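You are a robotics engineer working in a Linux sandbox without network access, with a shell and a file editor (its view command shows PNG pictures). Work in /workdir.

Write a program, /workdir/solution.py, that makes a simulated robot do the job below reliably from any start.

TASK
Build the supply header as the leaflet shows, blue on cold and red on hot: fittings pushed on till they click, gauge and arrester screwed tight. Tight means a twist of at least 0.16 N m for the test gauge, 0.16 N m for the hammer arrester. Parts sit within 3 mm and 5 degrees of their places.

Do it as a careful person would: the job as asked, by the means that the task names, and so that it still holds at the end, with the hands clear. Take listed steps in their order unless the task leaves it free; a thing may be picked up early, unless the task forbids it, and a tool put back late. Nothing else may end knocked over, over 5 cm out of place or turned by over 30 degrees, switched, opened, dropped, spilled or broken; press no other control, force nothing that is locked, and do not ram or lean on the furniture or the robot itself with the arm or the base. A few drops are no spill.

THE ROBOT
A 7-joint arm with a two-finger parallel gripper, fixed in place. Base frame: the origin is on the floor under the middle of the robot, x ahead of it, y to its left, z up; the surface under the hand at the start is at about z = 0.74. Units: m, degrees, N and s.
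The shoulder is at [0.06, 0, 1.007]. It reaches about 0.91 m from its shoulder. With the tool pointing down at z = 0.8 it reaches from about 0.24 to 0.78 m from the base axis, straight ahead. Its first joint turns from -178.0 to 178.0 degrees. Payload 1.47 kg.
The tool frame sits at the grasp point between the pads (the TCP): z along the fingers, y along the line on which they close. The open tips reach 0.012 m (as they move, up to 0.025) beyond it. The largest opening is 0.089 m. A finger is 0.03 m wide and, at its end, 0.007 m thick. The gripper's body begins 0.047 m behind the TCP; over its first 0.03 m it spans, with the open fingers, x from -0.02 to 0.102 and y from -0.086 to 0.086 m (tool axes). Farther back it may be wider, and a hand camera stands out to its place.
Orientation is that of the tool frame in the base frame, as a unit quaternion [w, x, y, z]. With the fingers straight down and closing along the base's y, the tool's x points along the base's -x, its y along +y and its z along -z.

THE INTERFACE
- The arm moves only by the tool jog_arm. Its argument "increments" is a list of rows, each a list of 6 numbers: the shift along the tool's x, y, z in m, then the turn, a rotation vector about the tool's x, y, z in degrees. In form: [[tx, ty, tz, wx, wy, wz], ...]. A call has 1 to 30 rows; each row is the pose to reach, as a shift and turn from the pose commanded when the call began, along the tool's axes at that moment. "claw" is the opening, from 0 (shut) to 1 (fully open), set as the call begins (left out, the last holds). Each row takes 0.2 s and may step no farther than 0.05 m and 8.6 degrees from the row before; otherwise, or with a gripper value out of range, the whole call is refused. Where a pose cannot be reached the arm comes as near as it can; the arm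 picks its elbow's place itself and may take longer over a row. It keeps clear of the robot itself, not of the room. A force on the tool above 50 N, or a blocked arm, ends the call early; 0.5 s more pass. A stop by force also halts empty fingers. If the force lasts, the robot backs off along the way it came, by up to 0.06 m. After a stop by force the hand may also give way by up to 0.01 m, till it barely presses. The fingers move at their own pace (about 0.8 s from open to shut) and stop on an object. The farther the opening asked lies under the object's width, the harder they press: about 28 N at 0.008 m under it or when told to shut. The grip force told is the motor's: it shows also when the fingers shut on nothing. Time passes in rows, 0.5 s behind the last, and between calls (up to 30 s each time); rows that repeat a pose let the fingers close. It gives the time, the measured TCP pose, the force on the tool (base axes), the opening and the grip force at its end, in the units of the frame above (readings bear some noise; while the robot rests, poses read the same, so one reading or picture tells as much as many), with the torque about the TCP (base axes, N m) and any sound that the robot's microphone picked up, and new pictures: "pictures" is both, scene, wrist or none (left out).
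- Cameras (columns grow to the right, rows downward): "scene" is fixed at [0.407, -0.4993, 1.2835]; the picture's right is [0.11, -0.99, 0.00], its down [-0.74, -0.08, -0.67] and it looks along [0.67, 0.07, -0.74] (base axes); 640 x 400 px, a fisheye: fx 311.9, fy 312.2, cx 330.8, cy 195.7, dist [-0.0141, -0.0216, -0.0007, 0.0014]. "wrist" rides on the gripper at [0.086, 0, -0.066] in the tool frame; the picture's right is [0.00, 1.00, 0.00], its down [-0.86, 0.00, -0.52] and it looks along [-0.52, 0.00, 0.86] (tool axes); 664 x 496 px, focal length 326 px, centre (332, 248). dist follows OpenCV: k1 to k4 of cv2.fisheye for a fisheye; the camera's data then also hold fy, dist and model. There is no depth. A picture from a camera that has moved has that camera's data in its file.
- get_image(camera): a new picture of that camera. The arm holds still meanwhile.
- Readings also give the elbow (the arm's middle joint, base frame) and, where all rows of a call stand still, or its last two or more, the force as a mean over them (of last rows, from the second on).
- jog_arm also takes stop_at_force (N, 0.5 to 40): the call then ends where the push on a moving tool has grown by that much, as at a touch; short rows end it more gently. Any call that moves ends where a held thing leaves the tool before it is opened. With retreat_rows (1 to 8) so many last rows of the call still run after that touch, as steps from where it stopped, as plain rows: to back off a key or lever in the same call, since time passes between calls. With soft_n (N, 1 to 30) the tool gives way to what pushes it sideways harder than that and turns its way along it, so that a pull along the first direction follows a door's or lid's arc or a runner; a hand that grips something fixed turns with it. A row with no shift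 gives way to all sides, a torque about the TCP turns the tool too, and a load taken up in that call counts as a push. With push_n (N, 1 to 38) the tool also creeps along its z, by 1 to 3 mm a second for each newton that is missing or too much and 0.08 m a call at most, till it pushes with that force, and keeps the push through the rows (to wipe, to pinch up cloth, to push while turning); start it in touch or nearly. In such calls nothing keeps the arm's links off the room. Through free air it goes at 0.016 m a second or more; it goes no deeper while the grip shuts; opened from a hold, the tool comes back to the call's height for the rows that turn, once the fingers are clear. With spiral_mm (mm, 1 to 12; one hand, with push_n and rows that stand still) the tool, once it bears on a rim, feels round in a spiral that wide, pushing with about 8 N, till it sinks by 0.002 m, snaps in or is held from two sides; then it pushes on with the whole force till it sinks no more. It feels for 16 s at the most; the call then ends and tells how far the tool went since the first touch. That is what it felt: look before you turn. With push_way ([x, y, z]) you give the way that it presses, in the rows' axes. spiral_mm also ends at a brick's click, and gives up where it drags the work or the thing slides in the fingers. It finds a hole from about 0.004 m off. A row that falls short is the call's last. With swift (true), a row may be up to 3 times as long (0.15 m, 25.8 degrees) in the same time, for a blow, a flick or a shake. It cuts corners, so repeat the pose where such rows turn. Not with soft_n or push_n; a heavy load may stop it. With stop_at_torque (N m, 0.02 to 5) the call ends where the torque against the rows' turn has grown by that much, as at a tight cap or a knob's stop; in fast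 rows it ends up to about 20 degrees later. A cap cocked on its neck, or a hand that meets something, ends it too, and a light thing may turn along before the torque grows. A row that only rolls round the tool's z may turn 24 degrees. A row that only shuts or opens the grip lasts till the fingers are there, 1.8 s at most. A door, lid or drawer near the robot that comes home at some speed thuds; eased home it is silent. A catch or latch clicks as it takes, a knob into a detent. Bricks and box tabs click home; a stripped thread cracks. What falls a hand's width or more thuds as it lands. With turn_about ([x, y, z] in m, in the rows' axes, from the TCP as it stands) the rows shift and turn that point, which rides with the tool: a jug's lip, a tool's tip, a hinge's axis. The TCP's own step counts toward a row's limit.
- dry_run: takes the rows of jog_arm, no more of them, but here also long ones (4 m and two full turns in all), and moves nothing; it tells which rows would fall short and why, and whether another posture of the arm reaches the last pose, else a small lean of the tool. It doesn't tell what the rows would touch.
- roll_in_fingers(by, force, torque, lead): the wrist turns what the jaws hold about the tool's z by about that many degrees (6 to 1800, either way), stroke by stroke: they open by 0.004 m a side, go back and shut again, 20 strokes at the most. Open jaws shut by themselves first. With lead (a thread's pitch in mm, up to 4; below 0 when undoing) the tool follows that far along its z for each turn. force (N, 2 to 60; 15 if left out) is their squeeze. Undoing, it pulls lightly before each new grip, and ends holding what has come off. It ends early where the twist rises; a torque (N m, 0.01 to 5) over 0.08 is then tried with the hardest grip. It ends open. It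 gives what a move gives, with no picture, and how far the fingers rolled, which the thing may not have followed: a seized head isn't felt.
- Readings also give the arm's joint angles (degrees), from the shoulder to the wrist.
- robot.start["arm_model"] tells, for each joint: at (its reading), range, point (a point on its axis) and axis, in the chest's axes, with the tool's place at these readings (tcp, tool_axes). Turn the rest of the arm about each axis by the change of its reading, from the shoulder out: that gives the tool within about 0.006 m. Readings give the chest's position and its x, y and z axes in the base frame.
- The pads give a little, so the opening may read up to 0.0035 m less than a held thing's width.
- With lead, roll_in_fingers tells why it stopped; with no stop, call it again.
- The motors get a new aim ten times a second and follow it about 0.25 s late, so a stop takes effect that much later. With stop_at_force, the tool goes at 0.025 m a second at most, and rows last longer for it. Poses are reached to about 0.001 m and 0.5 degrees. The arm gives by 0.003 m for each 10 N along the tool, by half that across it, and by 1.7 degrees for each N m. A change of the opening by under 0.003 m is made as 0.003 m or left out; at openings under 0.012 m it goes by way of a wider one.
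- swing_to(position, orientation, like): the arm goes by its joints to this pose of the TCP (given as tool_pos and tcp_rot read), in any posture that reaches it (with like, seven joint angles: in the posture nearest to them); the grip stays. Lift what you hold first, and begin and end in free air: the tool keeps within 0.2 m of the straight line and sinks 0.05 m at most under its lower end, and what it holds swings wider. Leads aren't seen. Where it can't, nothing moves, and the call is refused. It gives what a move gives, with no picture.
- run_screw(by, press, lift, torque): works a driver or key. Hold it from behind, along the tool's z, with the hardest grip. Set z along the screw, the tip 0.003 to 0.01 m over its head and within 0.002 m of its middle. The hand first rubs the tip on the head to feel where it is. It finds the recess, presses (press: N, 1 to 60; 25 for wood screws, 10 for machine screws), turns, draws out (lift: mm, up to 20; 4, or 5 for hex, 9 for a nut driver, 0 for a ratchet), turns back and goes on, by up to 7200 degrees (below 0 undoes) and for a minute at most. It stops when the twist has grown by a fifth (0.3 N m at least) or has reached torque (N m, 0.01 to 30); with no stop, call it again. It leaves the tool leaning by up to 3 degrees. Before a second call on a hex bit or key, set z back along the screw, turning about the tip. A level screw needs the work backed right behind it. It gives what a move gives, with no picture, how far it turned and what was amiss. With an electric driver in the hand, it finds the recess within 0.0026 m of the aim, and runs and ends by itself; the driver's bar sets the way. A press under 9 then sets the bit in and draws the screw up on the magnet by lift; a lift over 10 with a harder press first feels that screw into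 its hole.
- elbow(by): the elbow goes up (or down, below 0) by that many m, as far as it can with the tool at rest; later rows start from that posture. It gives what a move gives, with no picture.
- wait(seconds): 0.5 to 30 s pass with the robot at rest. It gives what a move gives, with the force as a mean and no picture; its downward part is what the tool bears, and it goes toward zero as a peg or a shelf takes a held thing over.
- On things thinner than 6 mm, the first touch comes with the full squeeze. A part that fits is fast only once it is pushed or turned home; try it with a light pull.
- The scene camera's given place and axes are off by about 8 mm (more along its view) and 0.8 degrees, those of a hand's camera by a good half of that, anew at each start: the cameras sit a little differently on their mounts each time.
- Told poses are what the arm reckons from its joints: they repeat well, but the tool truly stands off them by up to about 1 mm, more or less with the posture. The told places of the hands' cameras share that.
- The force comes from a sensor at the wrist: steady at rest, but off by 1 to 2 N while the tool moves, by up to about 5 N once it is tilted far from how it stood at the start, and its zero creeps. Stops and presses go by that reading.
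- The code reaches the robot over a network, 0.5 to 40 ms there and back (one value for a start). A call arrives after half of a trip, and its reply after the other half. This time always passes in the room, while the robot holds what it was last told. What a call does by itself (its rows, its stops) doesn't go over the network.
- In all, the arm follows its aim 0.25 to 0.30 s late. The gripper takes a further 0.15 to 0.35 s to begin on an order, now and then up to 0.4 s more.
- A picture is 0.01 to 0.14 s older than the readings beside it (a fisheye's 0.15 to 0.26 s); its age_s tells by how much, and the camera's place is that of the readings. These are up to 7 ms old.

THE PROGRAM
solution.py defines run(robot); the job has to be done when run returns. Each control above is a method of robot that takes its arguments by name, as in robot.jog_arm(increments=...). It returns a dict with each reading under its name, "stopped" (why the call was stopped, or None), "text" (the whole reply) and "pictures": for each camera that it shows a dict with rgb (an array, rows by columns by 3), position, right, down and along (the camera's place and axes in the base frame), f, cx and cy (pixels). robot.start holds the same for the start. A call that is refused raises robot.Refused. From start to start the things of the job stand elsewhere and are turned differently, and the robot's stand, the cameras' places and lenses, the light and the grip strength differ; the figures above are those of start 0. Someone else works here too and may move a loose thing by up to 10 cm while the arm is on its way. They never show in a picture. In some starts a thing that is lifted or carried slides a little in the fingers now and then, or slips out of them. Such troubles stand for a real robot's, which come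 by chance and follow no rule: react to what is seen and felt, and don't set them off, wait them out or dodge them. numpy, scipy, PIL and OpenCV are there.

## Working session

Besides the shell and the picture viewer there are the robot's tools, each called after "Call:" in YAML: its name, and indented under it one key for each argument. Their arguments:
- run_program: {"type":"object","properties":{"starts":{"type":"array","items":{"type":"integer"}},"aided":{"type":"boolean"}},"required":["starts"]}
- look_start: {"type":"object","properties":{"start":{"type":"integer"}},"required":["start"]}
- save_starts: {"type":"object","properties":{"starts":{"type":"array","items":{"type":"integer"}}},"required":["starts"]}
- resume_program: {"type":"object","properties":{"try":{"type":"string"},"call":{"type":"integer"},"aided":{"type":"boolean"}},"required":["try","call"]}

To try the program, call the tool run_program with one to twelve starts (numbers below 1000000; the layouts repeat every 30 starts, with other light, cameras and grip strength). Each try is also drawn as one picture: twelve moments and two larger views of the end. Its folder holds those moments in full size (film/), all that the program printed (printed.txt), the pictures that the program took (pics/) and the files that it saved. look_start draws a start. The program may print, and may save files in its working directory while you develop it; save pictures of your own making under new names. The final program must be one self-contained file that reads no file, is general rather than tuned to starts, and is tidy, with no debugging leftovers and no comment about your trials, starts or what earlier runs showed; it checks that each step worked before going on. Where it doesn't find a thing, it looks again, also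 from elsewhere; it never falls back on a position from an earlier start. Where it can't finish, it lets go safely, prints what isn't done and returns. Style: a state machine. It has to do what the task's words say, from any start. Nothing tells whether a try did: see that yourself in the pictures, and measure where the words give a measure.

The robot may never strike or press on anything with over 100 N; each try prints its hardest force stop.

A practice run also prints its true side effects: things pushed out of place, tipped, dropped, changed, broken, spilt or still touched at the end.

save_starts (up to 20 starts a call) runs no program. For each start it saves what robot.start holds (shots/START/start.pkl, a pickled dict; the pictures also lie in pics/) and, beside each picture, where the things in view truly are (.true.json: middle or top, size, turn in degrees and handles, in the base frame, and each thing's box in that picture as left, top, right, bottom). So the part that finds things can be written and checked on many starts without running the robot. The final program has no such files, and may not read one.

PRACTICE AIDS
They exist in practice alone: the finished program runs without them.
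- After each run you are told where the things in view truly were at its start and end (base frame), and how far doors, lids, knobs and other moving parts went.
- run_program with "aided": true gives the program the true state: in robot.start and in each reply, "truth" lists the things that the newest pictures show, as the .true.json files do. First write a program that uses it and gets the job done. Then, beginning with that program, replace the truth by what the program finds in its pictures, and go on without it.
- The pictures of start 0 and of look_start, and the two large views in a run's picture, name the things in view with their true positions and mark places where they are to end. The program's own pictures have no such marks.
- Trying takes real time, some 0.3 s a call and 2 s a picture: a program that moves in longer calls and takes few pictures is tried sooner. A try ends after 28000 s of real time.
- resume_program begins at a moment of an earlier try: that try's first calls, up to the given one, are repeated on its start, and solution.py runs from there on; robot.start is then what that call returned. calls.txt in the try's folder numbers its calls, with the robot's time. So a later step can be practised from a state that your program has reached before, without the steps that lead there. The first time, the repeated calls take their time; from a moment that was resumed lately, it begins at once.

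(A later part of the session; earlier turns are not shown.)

View /workdir/runs/020_start41/film.png

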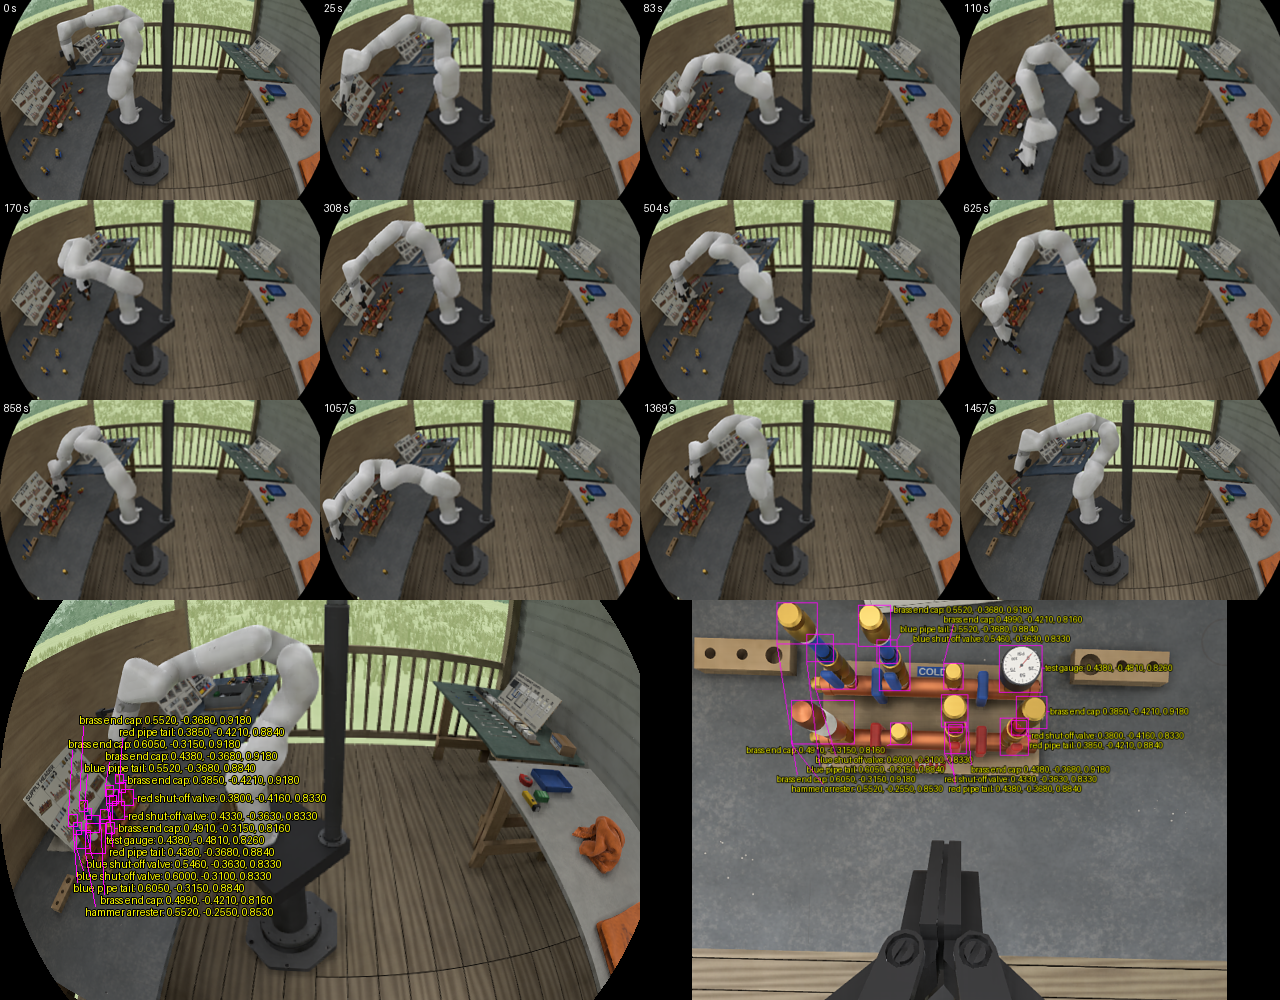

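```bash
cd /workdir; wc -l src/* dev/*.py; cat build.sh
```

```text
    83 src/10_geometry.py
   150 src/20_solid.py
   147 src/30_things.py
   321 src/40_vision.py
   167 src/45_scene.py
   125 src/50_kinematics.py
   276 src/55_plan.py
   116 src/60_arm.py
   401 src/70_job.py
     8 dev/calls.py
   116 dev/common.py
    14 dev/drops.py
    10 dev/ed.py
    14 dev/gather.py
    82 dev/hook.py
   106 dev/mock.py
     7 dev/post.py
    51 dev/shapefit.py
    23 dev/slides.py
    31 dev/t1.py
    16 dev/t10.py
    10 dev/t11.py
    15 dev/t12.py
    16 dev/t13.py
    46 dev/t14.py
    14 dev/t15.py
    15 dev/t2.py
    15 dev/t3.py
    29 dev/t4.py
    13 dev/t5.py
    17 dev/t6.py
    48 dev/t7.py
     9 dev/t8.py
    12 dev/t9.py
    10 dev/v1.py
    12 dev/v2.py
    24 dev/x_survey.py
  2569 total
#!/bin/bash
# build.sh [dev [extra files]] : concatenates src into solution.py
cd /workdir
if [ "$1" = dev ]; then shift; cat src/*.py "$@" dev/hook.py > solution.py; else cat src/*.py > solution.py; fi
python -m py_compile solution.py && wc -l solution.py
```

```bash
cd /workdir; cat src/10_geometry.py src/20_solid.py src/30_things.py
```

```text
"""Builds the supply header: finds the parts with the wrist camera, stands up those that lie,
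sets each on its seat in the leaflet's order, and screws it tight or presses it till it clicks."""
from contextlib import suppress
from dataclasses import dataclass
from functools import cache

import cv2
import numpy as np
from scipy.spatial.transform import Rotation

MM = 0.001
TABLE_Z = 0.74
X, Y, Z = np.eye(3)


# ---------------------------------------------------------------- poses (4 x 4, singly or stacked)

def shift(*offset):
    offset = np.asarray(offset[0] if len(offset) == 1 else offset, float)
    pose = np.tile(np.eye(4), offset.shape[:-1] + (1, 1))
    pose[..., :3, 3] = offset
    return pose


def turn(axis, degrees=1.0):
    """Turn about axis by degrees times the axis' length."""
    vector = np.asarray(degrees, float)[..., None] * np.asarray(axis, float)
    pose = np.tile(np.eye(4), vector.shape[:-1] + (1, 1))
    matrices = Rotation.from_rotvec(vector.reshape(-1, 3), degrees=True).as_matrix()
    pose[..., :3, :3] = matrices.reshape(vector.shape[:-1] + (3, 3))
    return pose


def nudge(step):
    """The pose of a step given as three shifts in m and three turns in degrees."""
    step = np.asarray(step, float)
    return shift(step[..., :3]) @ turn(step[..., 3:])


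def step_of(pose):
    return np.r_[pose[:3, 3], Rotation.from_matrix(pose[:3, :3]).as_rotvec(degrees=True)]


def inverse(pose):
    return np.linalg.inv(pose)


def carry(pose, points):
    return points @ np.swapaxes(pose[..., :3, :3], -1, -2) + pose[..., None, :3, 3]


def place_of(pose):
    return pose[..., :3, 3]


def norm(vectors):
    return np.linalg.norm(vectors, axis=-1)


def unit(vectors):
    return vectors / np.maximum(norm(vectors)[..., None], 1e-12)


def angle_between(a, b):
    return np.degrees(np.arccos(np.clip((unit(a) * unit(b)).sum(-1), -1, 1)))


def heading(vector):
    return np.degrees(np.arctan2(vector[..., 1], vector[..., 0]))


def wrapped(degrees):
    return (degrees + 180) % 360 - 180


def grid(*ranges):
    return np.stack(np.meshgrid(*ranges, indexing="ij"), -1).reshape(-1, len(ranges))


def all_products(first, second):
    return (first.reshape(-1, 1, 4, 4) @ second.reshape(1, -1, 4, 4)).reshape(-1, 4, 4)


# ---------------------------------------------------------------- shapes

GREY, DARK, WHITE, BRASS, COPPER, RED, BLUE, WOOD, ANY = range(9)


@dataclass
class Solid:
    """A union of boxes and tapered rods. size: half edges, or the two end radii and half length.
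    Only pieces that are marked exact lend their outline to a fit."""
    frame: np.ndarray
    size: np.ndarray
    is_box: np.ndarray
    colour: np.ndarray
    exact: np.ndarray

    def at(self, pose):
        return Solid(pose @ self.frame, self.size, self.is_box, self.colour, self.exact)

    def __add__(self, other):
        return Solid(*(np.concatenate(pair) for pair in zip(vars(self).values(), vars(other).values())))

    def only(self, which):
        return Solid(*(field[which] for field in vars(self).values()))

    def painted(self, colour):
        return Solid(self.frame, self.size, self.is_box, np.full_like(self.colour, colour), self.exact)

    def cast(self, eye, rays):
        """Distance along each ray to the first piece that it meets, and that piece (-1: none)."""
        depth, piece = np.full(len(rays), np.inf), np.full(len(rays), -1)
        for i, (frame, (a, b, half)) in enumerate(zip(self.frame, self.size)):
            o = (eye - frame[:3, 3]) @ frame[:3, :3]
            radius = norm(self.size[i])
            near = np.flatnonzero(rays @ (frame[:3, 3] - eye) > np.sqrt(o @ o - radius ** 2)
                                  if o @ o > radius ** 2 else np.ones(len(rays)))
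            d = rays[near] @ frame[:3, :3] + 1e-12
            sides = np.sort([(-self.size[i] - o) / d, (self.size[i] - o) / d], axis=0)
            if self.is_box[i]:
                enter, leave = sides[0].max(1), sides[1].min(1)
            else:
                slope = (b - a) / (2 * half)
                level, growth = (a + b) / 2 + slope * o[2], slope * d[:, 2]
                square = d[:, 0] ** 2 + d[:, 1] ** 2 - growth ** 2
                linear = d[:, :2] @ o[:2] - level * growth
                spread = linear ** 2 - square * (o[:2] @ o[:2] - level ** 2)
                root = np.sqrt(np.maximum(spread, 0))
                enter = np.where((square < 0) & (growth < 0), -np.inf, (-linear - root) / square)
                leave = np.where((square < 0) & (growth > 0), np.inf, (-linear + root) / square)
                enter = np.maximum(enter, sides[0][:, 2])
                leave = np.where(spread < 0, -np.inf, np.minimum(leave, sides[1][:, 2]))
            first = (enter < leave) & (enter > 0) & (enter < depth[near])
            depth[near[first]], piece[near[first]] = enter[first], i
        return depth, piece

    def distance(self, points, limit=0.04):
        """Distance from each point to the nearest piece, negative inside, and no more than limit."""
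        flat = points.reshape(-1, 3)
        x, y, z = flat.T.copy()
        nearest = np.full(len(flat), limit)
        halves = np.where(self.is_box[:, None], self.size, self.size[:, [0, 0, 2]].clip(self.size[:, [1, 1, 2]]))
        extents = (abs(self.frame[:, :3, :3]) @ halves[..., None])[..., 0] + limit
        lows, highs = place_of(self.frame) - extents, place_of(self.frame) + extents
        first, last = np.array([(a.min(initial=9), a.max(initial=-9)) for a in (x, y, z)]).T
        for i in np.flatnonzero(((lows < last) & (highs > first)).all(1)):
            near = np.flatnonzero((z < highs[i, 2]) & (x > lows[i, 0]) & (x < highs[i, 0]))
            near = near[(y[near] > lows[i, 1]) & (y[near] < highs[i, 1])]
            out = abs((np.c_[x[near], y[near], z[near]] - place_of(self.frame[i])) @ self.frame[i, :3, :3]).T
            if not self.is_box[i]:
                out[:2] = np.hypot(out[0], out[1]), -np.ones(len(near))
            out -= halves[i][:, None]
            nearest[near] = np.minimum(nearest[near], norm(np.maximum(out, 0).T) + np.minimum(out.max(0), 0))
        return nearest.reshape(points.shape[:-1])

    def outline(self, eye, spacing):
        """Points on the rims, edges and flanks that may show as an outline: places, directions, pieces."""
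        places, ways, pieces = [], [], []
        for i in np.flatnonzero(self.exact):
            frame, (a, b, half), lines, curves = self.frame[i], self.size[i], [], []
            if self.is_box[i]:
                corners = grid(*[(-1, 1)] * 3) * self.size[i]
                lines = [(corners[j], corners[j + bit]) for j in range(8) for bit in (1, 2, 4) if not j & bit]
            else:
                for radius, z in ((a, -half), (b, half)):
                    t = np.linspace(0, 2 * np.pi, max(12, int(2 * np.pi * radius / spacing)), endpoint=False)
                    curves.append((np.c_[radius * np.cos(t), radius * np.sin(t), z + 0 * t],
                                   np.c_[-np.sin(t), np.cos(t), 0 * t]))
                o = (eye - frame[:3, 3]) @ frame[:3, :3]
                cosine = ((a + b) / 2 + (b - a) / (2 * half) * o[2]) / norm(o[:2])
                if abs(cosine) < 1:
                    for t in np.arctan2(o[1], o[0]) + np.arccos(cosine) * np.array([-1, 1]):
                        side = np.array([np.cos(t), np.sin(t), 0])
                        lines.append((a * side - half * Z, b * side + half * Z))
            for start, end in lines:
                count = int(np.clip(round(norm(end - start) / spacing), 0, 60))
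                t = (np.arange(count)[:, None] + 0.5) / max(count, 1)
                curves.append((start + t * (end - start), unit(end - start) + 0 * t))
            for points, directions in curves:
                places.append(carry(frame, points))
                ways.append(directions @ frame[:3, :3].T)
                pieces.append(np.full(len(points), i))
        return np.concatenate(places), np.concatenate(ways), np.concatenate(pieces)

    def skin(self, spacing):
        """Even samples of the outer surface: places, outward normals as long as the area, colours."""
        places, normals, colours = [], [], []
        for i, (frame, size) in enumerate(zip(self.frame, self.size)):
            (a, b, half), patches = size, []
            if self.is_box[i]:
                counts = np.maximum(1, np.round(2 * size / spacing)).astype(int)
                for axis, sign in grid(range(3), (-1, 1)):
                    ticks = [[sign] if k == axis else (2 * np.arange(n) + 1) / n - 1 for k, n in enumerate(counts)]
                    points = grid(*ticks) * size
                    area = 4 * size.prod() / size[axis] / len(points)
                    patches.append((points, np.tile(sign * area * np.eye(3)[axis], (len(points), 1))))
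            else:
                for (r0, z0), (r1, z1) in (((0, -half), (a, -half)), ((a, -half), (b, half)), ((b, half), (0, half))):
                    rings = max(1, round(np.hypot(r1 - r0, z1 - z0) / spacing))
                    for k in range(rings):
                        r, z = r0 + (r1 - r0) * (k + 0.5) / rings, z0 + (z1 - z0) * (k + 0.5) / rings
                        count = max(3, round(2 * np.pi * r / spacing))
                        t = 2 * np.pi * (np.arange(count) + k / 2) / count
                        side = np.c_[np.cos(t), np.sin(t), 0 * t]
                        patches.append((r * side + z * Z,
                                        ((z1 - z0) * side + (r0 - r1) * Z) * 2 * np.pi * r / count / rings))
            places.append(carry(frame, np.concatenate([p for p, _ in patches])))
            normals.append(np.concatenate([n for _, n in patches]) @ frame[:3, :3].T)
            colours.append(np.full(len(places[-1]), self.colour[i]))
        places, normals, colours = map(np.concatenate, (places, normals, colours))
        outer = self.distance(places + 0.05 * MM * unit(normals)) > 0
        return places[outer], normals[outer], colours[outer]


def box(xs, ys, zs, colour, exact=True):
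    """A box from its spans in mm."""
    spans = np.array([xs, ys, zs]) * MM
    return Solid(shift(spans.mean(1))[None], abs(np.diff(spans).T) / 2,
                 np.array([True]), np.array([colour]), np.array([exact]))


def rod(z0, z1, r0, colour, r1=None, exact=True):
    """A rod along z from its ends and radii in mm."""
    size = np.array([[r0, r0 if r1 is None else r1, (z1 - z0) / 2]]) * MM
    return Solid(shift(0, 0, (z0 + z1) / 2 * MM)[None], size,
                 np.array([False]), np.array([colour]), np.array([exact]))


def union(*solids):
    return sum(solids[1:], solids[0])


# ---------------------------------------------------------------- the things of the job
# A part's frame lies in the middle of its lower end, z up its axis, a valve's lever towards x.
# The board's frame lies on the table under its middle, x from the hot pipe to the cold one.

def valve_shape(colour):
    lever = union(*[rod(25.5, 57.8, 4.2, colour).at(shift(22.8 * MM, y * MM, 0)) for y in (-3.3, 3.3)],
                  box((18.7, 26.9), (-3.3, 3.3), (25.6, 57.7), colour, exact=False))
    return union(rod(0, 4, 11.8, WHITE), rod(4, 14.5, 12.65, BRASS), rod(14.5, 47.5, 12.3, BRASS, exact=False),
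                 rod(47.5, 57.8, 12.65, BRASS), rod(57.8, 62, 11.5, colour), rod(-0.1, 62.1, 8.5, ANY, exact=False),
                 rod(12, 20, 4, BRASS, exact=False).at(shift(0, 0, 31 * MM) @ turn(Y, 90)), lever)


def tail_shape(colour):
    return union(rod(0, 21, 7.8, colour), rod(21, 23.5, 7.8, DARK, exact=False), rod(23.5, 79.2, 7.8, colour))


CAP = union(rod(0, 3.6, 11.9, WHITE), rod(3.6, 17, 12.55, BRASS), rod(17, 22, 12.55, BRASS, 11.5),
            rod(22, 25.7, 11.5, BRASS), rod(25.7, 27.7, 11.5, BRASS, 9.8), rod(-0.1, 1, 8.5, ANY, exact=False))
ARRESTER = union(rod(0, 16, 14.3, BRASS, exact=False), rod(16, 24, 12.1, COPPER, 13.9), rod(24, 50, 13.9, COPPER),
                 rod(50, 76, 14.6, WHITE), rod(76, 90.5, 13.9, COPPER), rod(90.5, 100, 13.9, COPPER, 10.7))
GAUGE = union(rod(0, 26.4, 11, BRASS, exact=False), rod(26.4, 47.5, 24.7, DARK), rod(47, 47.7, 22.6, WHITE))


def manifold(colour, side):
    """One pipe with its clamps and outlets; the other is the same, turned end for end."""
    lying = shift(0, 0, 32 * MM) @ turn(X, -90)
    pipe = union(rod(-147, 147, 14.3, COPPER), rod(147, 162, 15.3, COPPER), rod(-162, -147, 15.3, COPPER),
                 rod(162, 171, 13, BRASS, exact=False), rod(171, 178, 10, BRASS, exact=False)).at(lying)
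    stub = union(rod(40, 50, 10, COPPER), rod(50, 79.5, 8, COPPER))
    stud = union(rod(36, 60, 12 - side, BRASS, exact=False), rod(60, 71.5, 8.4 - 1.9 * side, BRASS))
    return union(pipe, stud.at(shift(0, -120 * MM * side, 0)),
                 *[stub.at(shift(0, y * MM * side, 0)) for y in (115, 40, -35)],
                 *[box((-20, 20), (y - 7, y + 7), (12, 52), colour, exact=False) for y in (-77.5, 77.5)],
                 box((27 * side, 43 * side), (-25, 25), (12, 12.2), colour)).at(shift(40 * MM * side, 0, 0))


BOARD = union(box((-88, 88), (-175, 175), (0, 12), WOOD), manifold(BLUE, 1), manifold(RED, -1))
RACK = box((-25, 25), (-75, 75), (0, 17), WOOD)
PLATE_TOP, RACK_FLOOR = 0.012, 0.005
LEAFLET = box((0, 4), (-210, 210), (0, 300), WHITE).at(turn(Y, 30))
TABLE = box((-3000, 3000), (-3000, 3000), (-50, 0), GREY, exact=False).at(shift(0, 0, TABLE_Z))
WORKTOP = union(box((-370, 420), (-595, 595), (-50, 0), GREY, exact=False),
                box((-3000, 3000), (-3000, 3000), (-50, -1), ANY, exact=False),
                box((440, 500), (-1500, 1500), (0, 700), ANY, exact=False))

CAMERA = shift(0.0865, 0, -0.0655) @ turn(Y, -31) @ turn(Z, 90)
FULL_OPENING = 0.089


def tip_reach(opening):
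    """How far the finger tips stand beyond the TCP; they swing on links 55 mm long."""
    return np.sqrt(0.055 ** 2 - (opening / 2 - 0.009) ** 2) - 0.030


def fingers(opening):
    finger = union(box((-15, 15), (0, 7), (-16, 0), DARK), box((-15, 15), (0, 10), (-44, -16), DARK),
                   box((-15, 15), (2, 18), (-52, -44), DARK), box((-16, 16), (4, 41), (-76, -52), DARK))
    finger = finger.at(shift(0, opening / 2, tip_reach(opening)))
    return finger + finger.at(turn(Z, 180))


@dataclass(eq=False)
class Kind:
    name: str
    shape: Solid
    length: float
    radius: float
    colour: int              # what shows most of it
    span: tuple              # the stretch of its axis that the fingers can hold
    lever: float = 0.0       # how far the lever stands out beyond the body
    lead: float = 0.0        # pitch in mm if it is screwed on

    def __post_init__(self):
        self.skin = self.shape.skin(self.radius / 1.6)
        self.fine_skin = self.shape.skin(self.radius / 4)
        self.finest_skin = self.shape.skin(self.radius / 8)

    def resting_poses(self):
        """The ways it can rest on the table, with its middle over the origin; the usual ones first."""
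        spins = turn(Z, np.arange(0, 360, 15.0))
        ends = spins if self.lever else spins[:1]
        middle = shift(0, 0, -self.length / 2)
        standing = shift(0, 0, TABLE_Z + self.length / 2) @ ends
        lying = shift(0, 0, TABLE_Z + self.radius) @ spins @ turn(X, 90)
        rolls = (-11, 191) if self.lever else (0,)
        return [standing @ middle, *[lying @ turn(Z, roll) @ middle for roll in rolls],
                standing @ turn(X, 180) @ middle]


END_CAP = Kind("end cap", CAP, 0.028, 0.013, BRASS, (0.004, 0.027))
TEST_GAUGE = Kind("test gauge", GAUGE, 0.048, 0.025, WHITE, (0.026, 0.048), lead=1.8)
HAMMER_ARRESTER = Kind("hammer arrester", ARRESTER, 0.102, 0.0145, COPPER, (0.016, 0.094), lead=1.8)
BLUE_VALVE = Kind("blue valve", valve_shape(BLUE), 0.062, 0.013, BRASS, (0.023, 0.058), lever=0.014)
RED_VALVE = Kind("red valve", valve_shape(RED), 0.062, 0.013, BRASS, (0.023, 0.058), lever=0.014)
BLUE_TAIL = Kind("blue tail", tail_shape(BLUE), 0.080, 0.008, BLUE, (0.024, 0.080))
RED_TAIL = Kind("red tail", tail_shape(RED), 0.080, 0.008, RED, (0.024, 0.080))
KINDS = (END_CAP, TEST_GAUGE, HAMMER_ARRESTER, BLUE_VALVE, RED_VALVE, BLUE_TAIL, RED_TAIL)


@dataclass(eq=False)
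class Part:
    kind: Kind
    pose: np.ndarray

    @property
    def solid(self):
        return self.kind.shape.at(self.pose)

    @property
    def middle(self):
        return place_of(self.pose) + self.pose[:3, 2] * self.kind.length / 2

    @property
    def tilt(self):
        return angle_between(self.pose[:3, 2], Z)

    @property
    def lies(self):
        return 45 < self.tilt < 135

    def change_from(self, earlier):
        """The slide and turn on the table that take an earlier pose of this part to its present one."""
        axis = 2 if self.lies else 0
        spin = heading(self.pose[:3, axis]) - heading(earlier.pose[:3, axis]) if self.lies or self.kind.lever else 0
        return shift(self.middle) @ turn(Z, spin) @ shift(-earlier.middle)


@dataclass
class Seat:
    """Where a part is to end: the place of its lower end on the board, in mm."""
    kind: Kind
    place: tuple
    depth: float = 0.018     # how far it goes down from the rim that it first meets

    def pose(self, board):
        return board @ shift(np.array(self.place) * MM) @ turn(Z, 180)


OUTLETS = (((40, 115), BLUE_VALVE, BLUE_TAIL), ((40, 40), BLUE_VALVE, BLUE_TAIL),
           ((-40, -115), RED_VALVE, RED_TAIL), ((-40, -40), RED_VALVE, RED_TAIL))
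SEATS = (Seat(HAMMER_ARRESTER, (-40, 120, 62), 0.010), Seat(TEST_GAUGE, (40, -120, 62), 0.010),
         Seat(END_CAP, (40, -35, 62)), Seat(END_CAP, (-40, 35, 62)),
         *[Seat(valve, (*at, 62)) for at, valve, _ in OUTLETS],
         *[Seat(tail, (*at, 104), 0.020) for at, _, tail in OUTLETS],
         *[Seat(END_CAP, (*at, 164), 0.020) for at, _, _ in OUTLETS])
```

```bash
cd /workdir; cat src/40_vision.py
```

```text
# ---------------------------------------------------------------- seeing

# Colours relative to the table's grey: log red/green, log blue/green, their spread along and
# across that hue, log brightness and its spread.
SHADES = ((GREY, 0.001, 0.00, 0.06, 0.06, -0.08, 0.25), (DARK, 0.03, -0.03, 0.12, 0.12, -1.2, 0.40),
          (WHITE, 0.02, -0.04, 0.065, 0.06, 0.75, 0.25), (BRASS, 0.25, -0.76, 0.18, 0.07, 0.35, 0.60),
          (BRASS, 0.00, -0.30, 0.10, 0.05, 0.80, 0.15), (COPPER, 0.60, -0.47, 0.18, 0.07, 0.20, 0.60),
          (RED, 1.00, -0.10, 0.25, 0.10, 0.40, 0.50), (BLUE, -0.36, 0.53, 0.20, 0.12, 0.25, 0.50),
          (WOOD, 0.165, -0.25, 0.06, 0.05, 0.25, 0.35))
HAND_ROWS = 12       # the lowest rows of a picture show the hand's own body


class Picture:
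    """A wrist picture with the chance of each colour at each pixel."""

    def __init__(self, shot, tool, opening, mount, around):
        self.rgb = np.asarray(shot["rgb"], np.float32)
        self.focal, self.centre = shot["f"], np.array([shot["cx"], shot["cy"]]) - 0.5
        self.size = np.array(self.rgb.shape[1::-1])
        self.told = shift(shot["position"])
        self.told[:3, :3] = Rotation.from_matrix(np.c_[shot["right"], shot["down"], shot["along"]]).as_matrix()
        self.camera, self.tool = self.told @ mount, tool
        self.fingers, self.fans = fingers(opening).at(tool).painted(ANY), {}
        self.chances = self.classify(self.render(around + self.fingers, 8)[0] == GREY)
        self.colours = self.chances.argmax(0)

    def classify(self, on_table):
        logs = np.log(cv2.GaussianBlur(self.rgb, (0, 0), 0.6) + 4)
        sample = logs[on_table & (np.ptp(logs, axis=2) < 0.35) & (logs.max(2) > 3.5)]
        logs = logs - np.median(sample if len(sample) > 2000 else logs.reshape(-1, 3), axis=0)
        red, blue, bright = logs[..., 0] - logs[..., 1], logs[..., 2] - logs[..., 1], logs.max(2)
        chances = np.zeros((ANY, *bright.shape), np.float32)
        for colour, a, b, along, across, level, spread in SHADES:
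            hue = (a * a + b * b) ** 0.5
            misfit = (((red * a + blue * b) / hue - hue) / along) ** 2 + ((blue * a - red * b) / hue / across) ** 2
            misfit += ((bright - level) / spread) ** 2
            chances[colour] += (1 + misfit / 12) ** -7.5 / (along * across * spread)
        return chances / chances.sum(0)

    def project(self, points, camera=None):
        seen = carry(inverse(self.camera if camera is None else camera), points)
        return self.centre + self.focal * seen[..., :2] / np.maximum(seen[..., 2:], 1e-3)

    def rays(self, pixels, camera=None):
        camera = self.camera if camera is None else camera
        return unit(np.c_[(pixels - self.centre) / self.focal, np.ones(len(pixels))]) @ camera[:3, :3].T

    def frames(self, pixels, border=0):
        return ((pixels >= border) & (pixels <= self.size - 1 - border)).all(-1)

    def render(self, solid, step=2):
        """The colour (-1: none) and distance that this solid alone would give each pixel."""
        if step not in self.fans:
            rows, columns = (np.arange(0, n, step) + (step - 1) / 2 for n in self.size[::-1])
            self.fans[step] = self.rays(grid(rows, columns)[:, ::-1]).reshape(len(rows), len(columns), 3)
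        depth, piece = solid.cast(place_of(self.camera), self.fans[step].reshape(-1, 3))
        return [cv2.resize(image.astype(np.float32).reshape(self.fans[step].shape[:2]), tuple(self.size),
                           interpolation=cv2.INTER_NEAREST)
                for image in (np.where(piece < 0, -1, solid.colour[piece]), np.minimum(depth, 9))]

    def sample(self, image, pixels):
        pixels = pixels.astype(np.float32)
        return cv2.remap(image, pixels[..., 0], pixels[..., 1], cv2.INTER_LINEAR, borderMode=cv2.BORDER_REPLICATE)

    def edges(self, camera, solid, others, reach):
        """Looks for the solid's outline within reach pixels of where it should be. Gives the outline
        points that were found, their normals and places in the picture, and how many were tried."""
        eye, scene = place_of(camera), solid + others + self.fingers
        spacing = 4 * norm(place_of(solid.frame) - eye).min() / self.focal
        points, ways, pieces = solid.outline(eye, spacing)
        pixels = self.project(points, camera)
        normals = unit(self.project(points + 0.1 * MM * ways, camera) - pixels)[:, ::-1] * [1, -1]
        keep = self.frames(pixels, reach + 4)
        points, pixels, normals, pieces = points[keep], pixels[keep], normals[keep], pieces[keep]
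        probes = pixels + np.array([-2.5, -0.3, 0.3, 2.5])[:, None, None] * normals
        depth, piece = (a.reshape(4, -1) for a in scene.cast(eye, self.rays(probes.reshape(-1, 2), camera)))
        colour = np.where(piece < 0, ANY, scene.colour[piece])
        flip = piece[2] == pieces
        normals[flip], colour[:, flip], depth[:, flip] = -normals[flip], colour[::-1, flip], depth[::-1, flip]
        keep = ((piece[1] == pieces) != flip) & (colour[0] == colour[1]) & (colour[2] == colour[3])
        keep &= (colour[1] != colour[2]) & (colour[1] != ANY) & (depth[2] > norm(points - eye) - 4 * MM)
        points, pixels, normals, inner, outer = (a[keep] for a in (points, pixels, normals, colour[1], colour[2]))
        if not len(points):
            return points, normals, pixels, 0
        offsets, each = np.arange(-reach - 3, reach + 3.1, 0.5), np.arange(len(points))
        lines = pixels[:, None] + offsets[:, None] * normals[:, None]
        chances = np.array([self.sample(chance, lines) for chance in self.chances])
        own, beyond = chances[inner, each], chances[np.minimum(outer, WOOD), each]
        plain_beyond = np.isin(outer, (GREY, DARK, WHITE, ANY)) & (inner > WHITE) | (inner == WHITE) & (outer == DARK)
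        plain_own = (inner == WHITE) & (outer > WHITE) & (outer < ANY) | (inner == DARK) & (outer == WHITE)
        own, beyond = np.where(plain_own[:, None], 1 - beyond, own), np.where(plain_beyond[:, None], 1 - own, beyond)
        total = np.cumsum(own - beyond, axis=1)
        drop = (total[:, 5:-7] + total[:, 6:-6] - total[:, :-12] - total[:, 12:]) / 11
        best = (drop - 0.1 * abs(offsets[6:-6]) / reach).argmax(1)
        pixels = pixels + offsets[6:-6][best, None] * normals
        pixels = pixels + self.edge_offset(pixels, normals)[:, None] * normals
        keep = drop[each, best] > 0.45
        return points[keep], normals[keep], pixels[keep], len(points)

    def edge_offset(self, pixels, normals):
        """Where along the normals the inner colour has half given way to the outer one. A change of
        hue counts for more than one of brightness, as round things are shaded towards their outline."""
        offsets = np.arange(-3, 3.1, 0.5)
        line = self.sample(self.rgb, pixels[:, None] + offsets[:, None] * normals[:, None])
        inner, outer = line[:, :2].mean(1), line[:, -2:].mean(1)
        change = outer - inner
        change -= 0.9 * unit(inner) * (change * unit(inner)).sum(1, keepdims=True)
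        share = ((line[:, 2:-2] - inner[:, None]) * change[:, None]).sum(2)
        share /= np.maximum(((outer - inner) * change).sum(1, keepdims=True), 1e-6)
        return 2.25 - 0.5 * np.clip(share, -0.2, 1.2).sum(1)


def fit_outlines(pictures, arrange, spread, others, reaches, trust=np.inf):
    """Finds the numbers, each within about its spread of zero, for which the things that
    arrange(numbers, i) gives as (camera, [(shape, pose), ...]) show as in picture i.
    As their errors go together, all outline points count as no more than trust of them.
    Gives the numbers with the share of each thing's outline that is matched."""
    numbers, spread = np.zeros(len(spread)), np.asarray(spread, float)

    def misses(numbers):
        layouts = [arrange(numbers, i) for i in range(len(pictures))]
        return np.concatenate([
            ((pictures[i].project(points, inverse(layouts[i][1][j][1]) @ layouts[i][0]) - pixels) * normals).sum(1)
            for i, j, points, normals, pixels, _ in found])

    for reach in reaches:
        found = []
        for i, picture in enumerate(pictures):
            camera, things = arrange(numbers, i)
            solids = [shape.at(pose) for shape, pose in things]
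            for j, solid in enumerate(solids):
                points, *rest = picture.edges(camera, solid, union(others, *solids[:j], *solids[j + 1:]), reach)
                found.append((i, j, carry(inverse(things[j][1]), points), *rest))
        miss = misses(numbers)
        slopes = np.array([(misses(numbers + 0.01 * row) - miss) / 0.01 for row in np.diag(spread)]).T
        step = np.zeros(len(spread))
        for width in np.geomspace(reach, max(0.5, reach / 5), 8):
            weighted = slopes.T / (1 + ((miss + slopes @ step) / width) ** 2) / 2 / max(1, len(miss) / trust)
            step = -np.linalg.solve(weighted @ slopes + np.eye(len(spread)), weighted @ miss + numbers / spread)
        numbers = numbers + step * spread
    owner = np.concatenate([np.full(len(entry[2]), entry[1]) for entry in found])
    matched = owner[abs(misses(numbers)) < 1.2]
    return numbers, [(matched == j).sum() / max(10, sum(entry[5] for entry in found if entry[1] == j))
                     for j in range(len(things))]


class Evidence:
    """How much each pixel of a picture speaks for (to 1) or against (to -1) a new thing of each
    colour. Pixels that the known things account for say nothing."""

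    def __init__(self, picture, known):
        self.picture, self.depth = picture, np.full(picture.colours.shape, 9, np.float32)
        against = picture.chances * np.array([1, 0.6, 0.5, 0.5, 0.5, 0.5, 0.5, 1], np.float32)[:, None, None]
        self.support = np.concatenate([picture.chances + against - against.sum(0), 0 * against[:1]])
        self.support[:, -HAND_ROWS:] = 0
        self.discount(known + picture.fingers)

    def discount(self, solid):
        expected, depth = self.picture.render(solid)
        self.depth = np.minimum(self.depth, depth)
        for colour in {*solid.colour} - {GREY}:
            near = cv2.dilate((expected == colour).astype(np.uint8), np.ones((7, 7))) > 0
            rows, columns = np.nonzero(near if colour == ANY else near & (self.picture.colours == colour))
            self.support[WOOD if colour == WOOD else slice(None), rows, columns] = 0

    def rate(self, skin, poses):
        """For each pose: the area of the skin that the picture bears out less the area that it
        belies, and the area on which the picture has a say."""
        picture, (places, normals, colours) = self.picture, skin
        score, say = np.zeros((2, len(poses)))
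        middles = carry(poses, places.mean(0)[None])[:, 0]
        framed = np.flatnonzero(picture.frames(picture.project(middles), -2000 * np.ptp(places, axis=0).max()))
        for some in np.array_split(framed, 1 + len(framed) * len(places) // 50000) if len(framed) else ():
            seen = (inverse(picture.camera) @ poses[some]).astype(np.float32)
            x, y, z = np.moveaxis(seen[:, :3] @ np.c_[places, np.ones(len(places))].T.astype(np.float32), 1, 0)
            eyes, far = -np.einsum("nij,ni->nj", seen[:, :3, :3], seen[:, :3, 3]), np.sqrt(x * x + y * y + z * z)
            area = np.maximum(eyes @ normals.T - (places * normals).sum(1), 0) / far
            scale = picture.focal / np.maximum(z, 1e-3)
            u, v = ((a * scale + centre + 0.5).astype(int) for a, centre in zip((x, y), picture.centre))
            inside = (u > 0) & (u < picture.size[0]) & (v > 0) & (v < picture.size[1])
            pixel = (v * picture.size[0] + u) * inside
            shown = inside & (far < self.depth.take(pixel) + 0.004)
            value = area * shown * self.support.take(pixel + colours * self.depth.size)
            score[some], say[some] = value.sum(1), abs(value).sum(1)
        return np.array([score, say])

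    def spots(self, colour, height):
        """Where the rays through the pixels of this colour pass this height."""
        thick = cv2.erode((self.support[colour] > 0.3).astype(np.uint8), np.ones((3, 3)))
        rays = self.picture.rays(2 * np.argwhere(thick[::2, ::2])[:, ::-1])
        rays, eye = rays[rays[:, 2] < -0.4], place_of(self.picture.camera)
        return eye + rays * (height - eye[2]) / rays[:, 2:]


class Search:
    """Looks for things in some pictures by what the known things leave unexplained."""

    def __init__(self, pictures, known):
        self.known, self.views = known, [Evidence(picture, known) for picture in pictures]

    def discount(self, solid):
        for view in self.views:
            view.discount(solid)

    def rate(self, skin, poses):
        return sum(view.rate(skin, poses) for view in self.views)

    def bareness(self, part):
        """The share of a part's place at which the pictures show nothing but the table."""
        places, normals, colours = part.kind.fine_skin
        score, say = self.rate((places, normals, np.full_like(colours, GREY)), part.pose[None])[:, 0]
        return (score + say) / 2 / max(say, 1.2 * part.kind.length * part.kind.radius)

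    def spots(self, colour, height, pitch):
        """Places on a grid at which something of this colour shows at this height, at z = 0."""
        places = np.concatenate([view.spots(colour, height) for view in self.views])
        cells = np.unique(np.round(places / pitch) @ [1, 1j, 0]) * pitch
        return np.c_[cells.real, cells.imag, np.zeros(len(cells))]

    def climb(self, skin, pose, steps, rounds=4):
        """Improves a pose by ever smaller steps: shifts and turns about its middle, in base axes."""
        steps = np.asarray(steps, float)
        moves = nudge(grid(*[(0, -step, step) if step else (0,) for step in steps]))
        for _ in range(rounds):
            middle = shift(carry(pose, skin[0].mean(0)[None])[0])
            for _ in range(3):
                poses = middle @ moves @ inverse(middle) @ pose
                best = self.rate(skin, poses)[0].argmax()
                pose = poses[best]
                if best == 0:
                    break
            steps = steps / 2
            moves = nudge(grid(*[(0, -step, step) if step else (0,) for step in steps]))
        return pose

    def best_of(self, shape, spacing, poses, steps):
        """The best pose of a large thing near one of these, and how well it is borne out (-1 to 1)."""
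        skin = shape.skin(spacing)
        if not len(poses):
            return np.eye(4), -1.0
        rough = [values[::max(1, len(skin[0]) // 250)] for values in skin]
        scores = self.rate(rough, poses)[0]
        poses = np.array([self.climb(skin, poses[i], steps) for i in np.argsort(-scores)[:4]])
        score, say = self.rate(skin, poses)
        best = score.argmax()
        return poses[best], score[best] / max(say[best], 0.25 * norm(skin[1]).sum() / 2)

    def candidates(self, kind, floor):
        """Likely resting poses of this kind of part. floor() gives the height over the table on which
        a part would rest at each place, NaN where none can."""
        for poses in kind.resting_poses():
            spots = self.spots(kind.colour, Part(kind, poses[0]).middle[2], 0.006)
            spots[:, 2] = floor(spots)
            spots = spots[np.isfinite(spots[:, 2])]
            poses = all_products(shift(spots), poses).reshape(len(spots), len(poses), 4, 4)
            score, say = self.rate(kind.skin, poses.reshape(-1, 4, 4)).reshape(2, *poses.shape[:2])
            score[score < 0.15 * say + 0.02 * kind.length * kind.radius] = 0
            while score.any():
                spot, way = np.unravel_index(score.argmax(), score.shape)
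                score[norm(spots - spots[spot]) < 0.02] = 0
                yield Part(kind, self.climb(kind.fine_skin, poses[spot, way], [0.003, 0.003, 0, 0, 0, 6], 3))

    def parts(self, floor):
        """The parts in view, found one after the other by how much each explains."""
        found, left = [], [part for kind in KINDS for part in self.candidates(kind, floor)]
        ratings = [self.rate(part.kind.fine_skin, part.pose[None])[:, 0] for part in left]
        while left:
            best = np.argmax([score * (1 - 0.0008 * part.tilt) for part, (score, _) in zip(left, ratings)])
            part, (score, say) = left.pop(best), ratings.pop(best)
            if score > 0.33 * say and score > 0.6 * part.kind.length * part.kind.radius:
                found.append(part)
                self.discount(part.solid)
                for i, other in enumerate(left):
                    if part.solid.distance(other.middle) < other.kind.radius * 0.7:
                        ratings[i] = np.zeros(2)
                    elif norm(other.middle - part.middle) < 0.15 and ratings[i][0] > 0:
                        again = self.rate(other.kind.fine_skin, other.pose[None])[:, 0]
                        ratings[i] = again * (again[0] > 0.5 * ratings[i][0])
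        return found

    def blobs(self, colour, region):
        """The places in free space at which the pictures agree best on something of this colour."""
        heights = TABLE_Z + np.arange(0.01, 0.12, 0.008)
        places = np.concatenate([self.spots(colour, height, 0.006) + height * Z for height in heights])
        places = places[region(places) & (self.known.distance(places) > 0.003)]
        score = self.rate(rod(-7, 7, 7, colour).skin(0.007), shift(places))[0] * (1 + TABLE_Z - places[:, 2])
        for _ in range(3):
            if score.max(initial=0) > 50 * MM * MM:
                place = places[score.argmax()]
                score[norm(places - place) < 0.03] = 0
                yield place

    def tumbled(self, kind, place):
        """The poses, of all that there are, in which a part of this kind best fits a blob at this place."""
        ways = turn(Z, 137.5 * np.arange(120)) @ turn(X, np.degrees(np.arccos(np.linspace(0.99, -0.99, 120))))
        ways = all_products(ways, turn(Z, np.arange(0, 360, 45 if kind.lever else 360)))
        seeds = shift(place) @ all_products(ways, shift(np.outer([-0.2, -0.5, -0.8], kind.length * Z)))
        for pose in seeds[np.argsort(-self.rate(kind.skin, seeds)[0])[:6]]:
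            for size in (1, 0.7, 0.5, 0.3):
                for steps in np.kron(np.diag([0.004, 12]), np.ones(3)):
                    pose = self.climb(kind.skin if size > 0.6 else kind.fine_skin, pose, size * steps, 1)
            yield Part(kind, pose)

    def stray(self, weights, region, floor):
        """The part, in any pose, that the pictures bear out best; None if none will do. weights tells
        how likely each kind is, region() whether places are to be looked at."""
        colours = {BRASS, *(kind.colour for kind in weights)}
        blobs = {colour: list(self.blobs(colour, region)) for colour in colours}
        best, most = None, 0
        for kind, weight in weights.items():
            resting = list(self.candidates(kind, lambda spots: np.where(region(spots), floor(spots), np.nan)))
            places = [place for colour in {kind.colour, BRASS} for place in blobs[colour]]
            for part in resting + [part for place in places for part in self.tumbled(kind, place)]:
                score, say = self.rate(kind.fine_skin, part.pose[None])[:, 0]
                merit = score * weight * (1.08 if part in resting else 1)
                if (merit > most and score > max(0.4 * say, 0.5 * kind.length * kind.radius)
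                        and self.known.distance(carry(part.pose, kind.skin[0])).min() > -0.005):
                    best, most = part, merit
        return best
```

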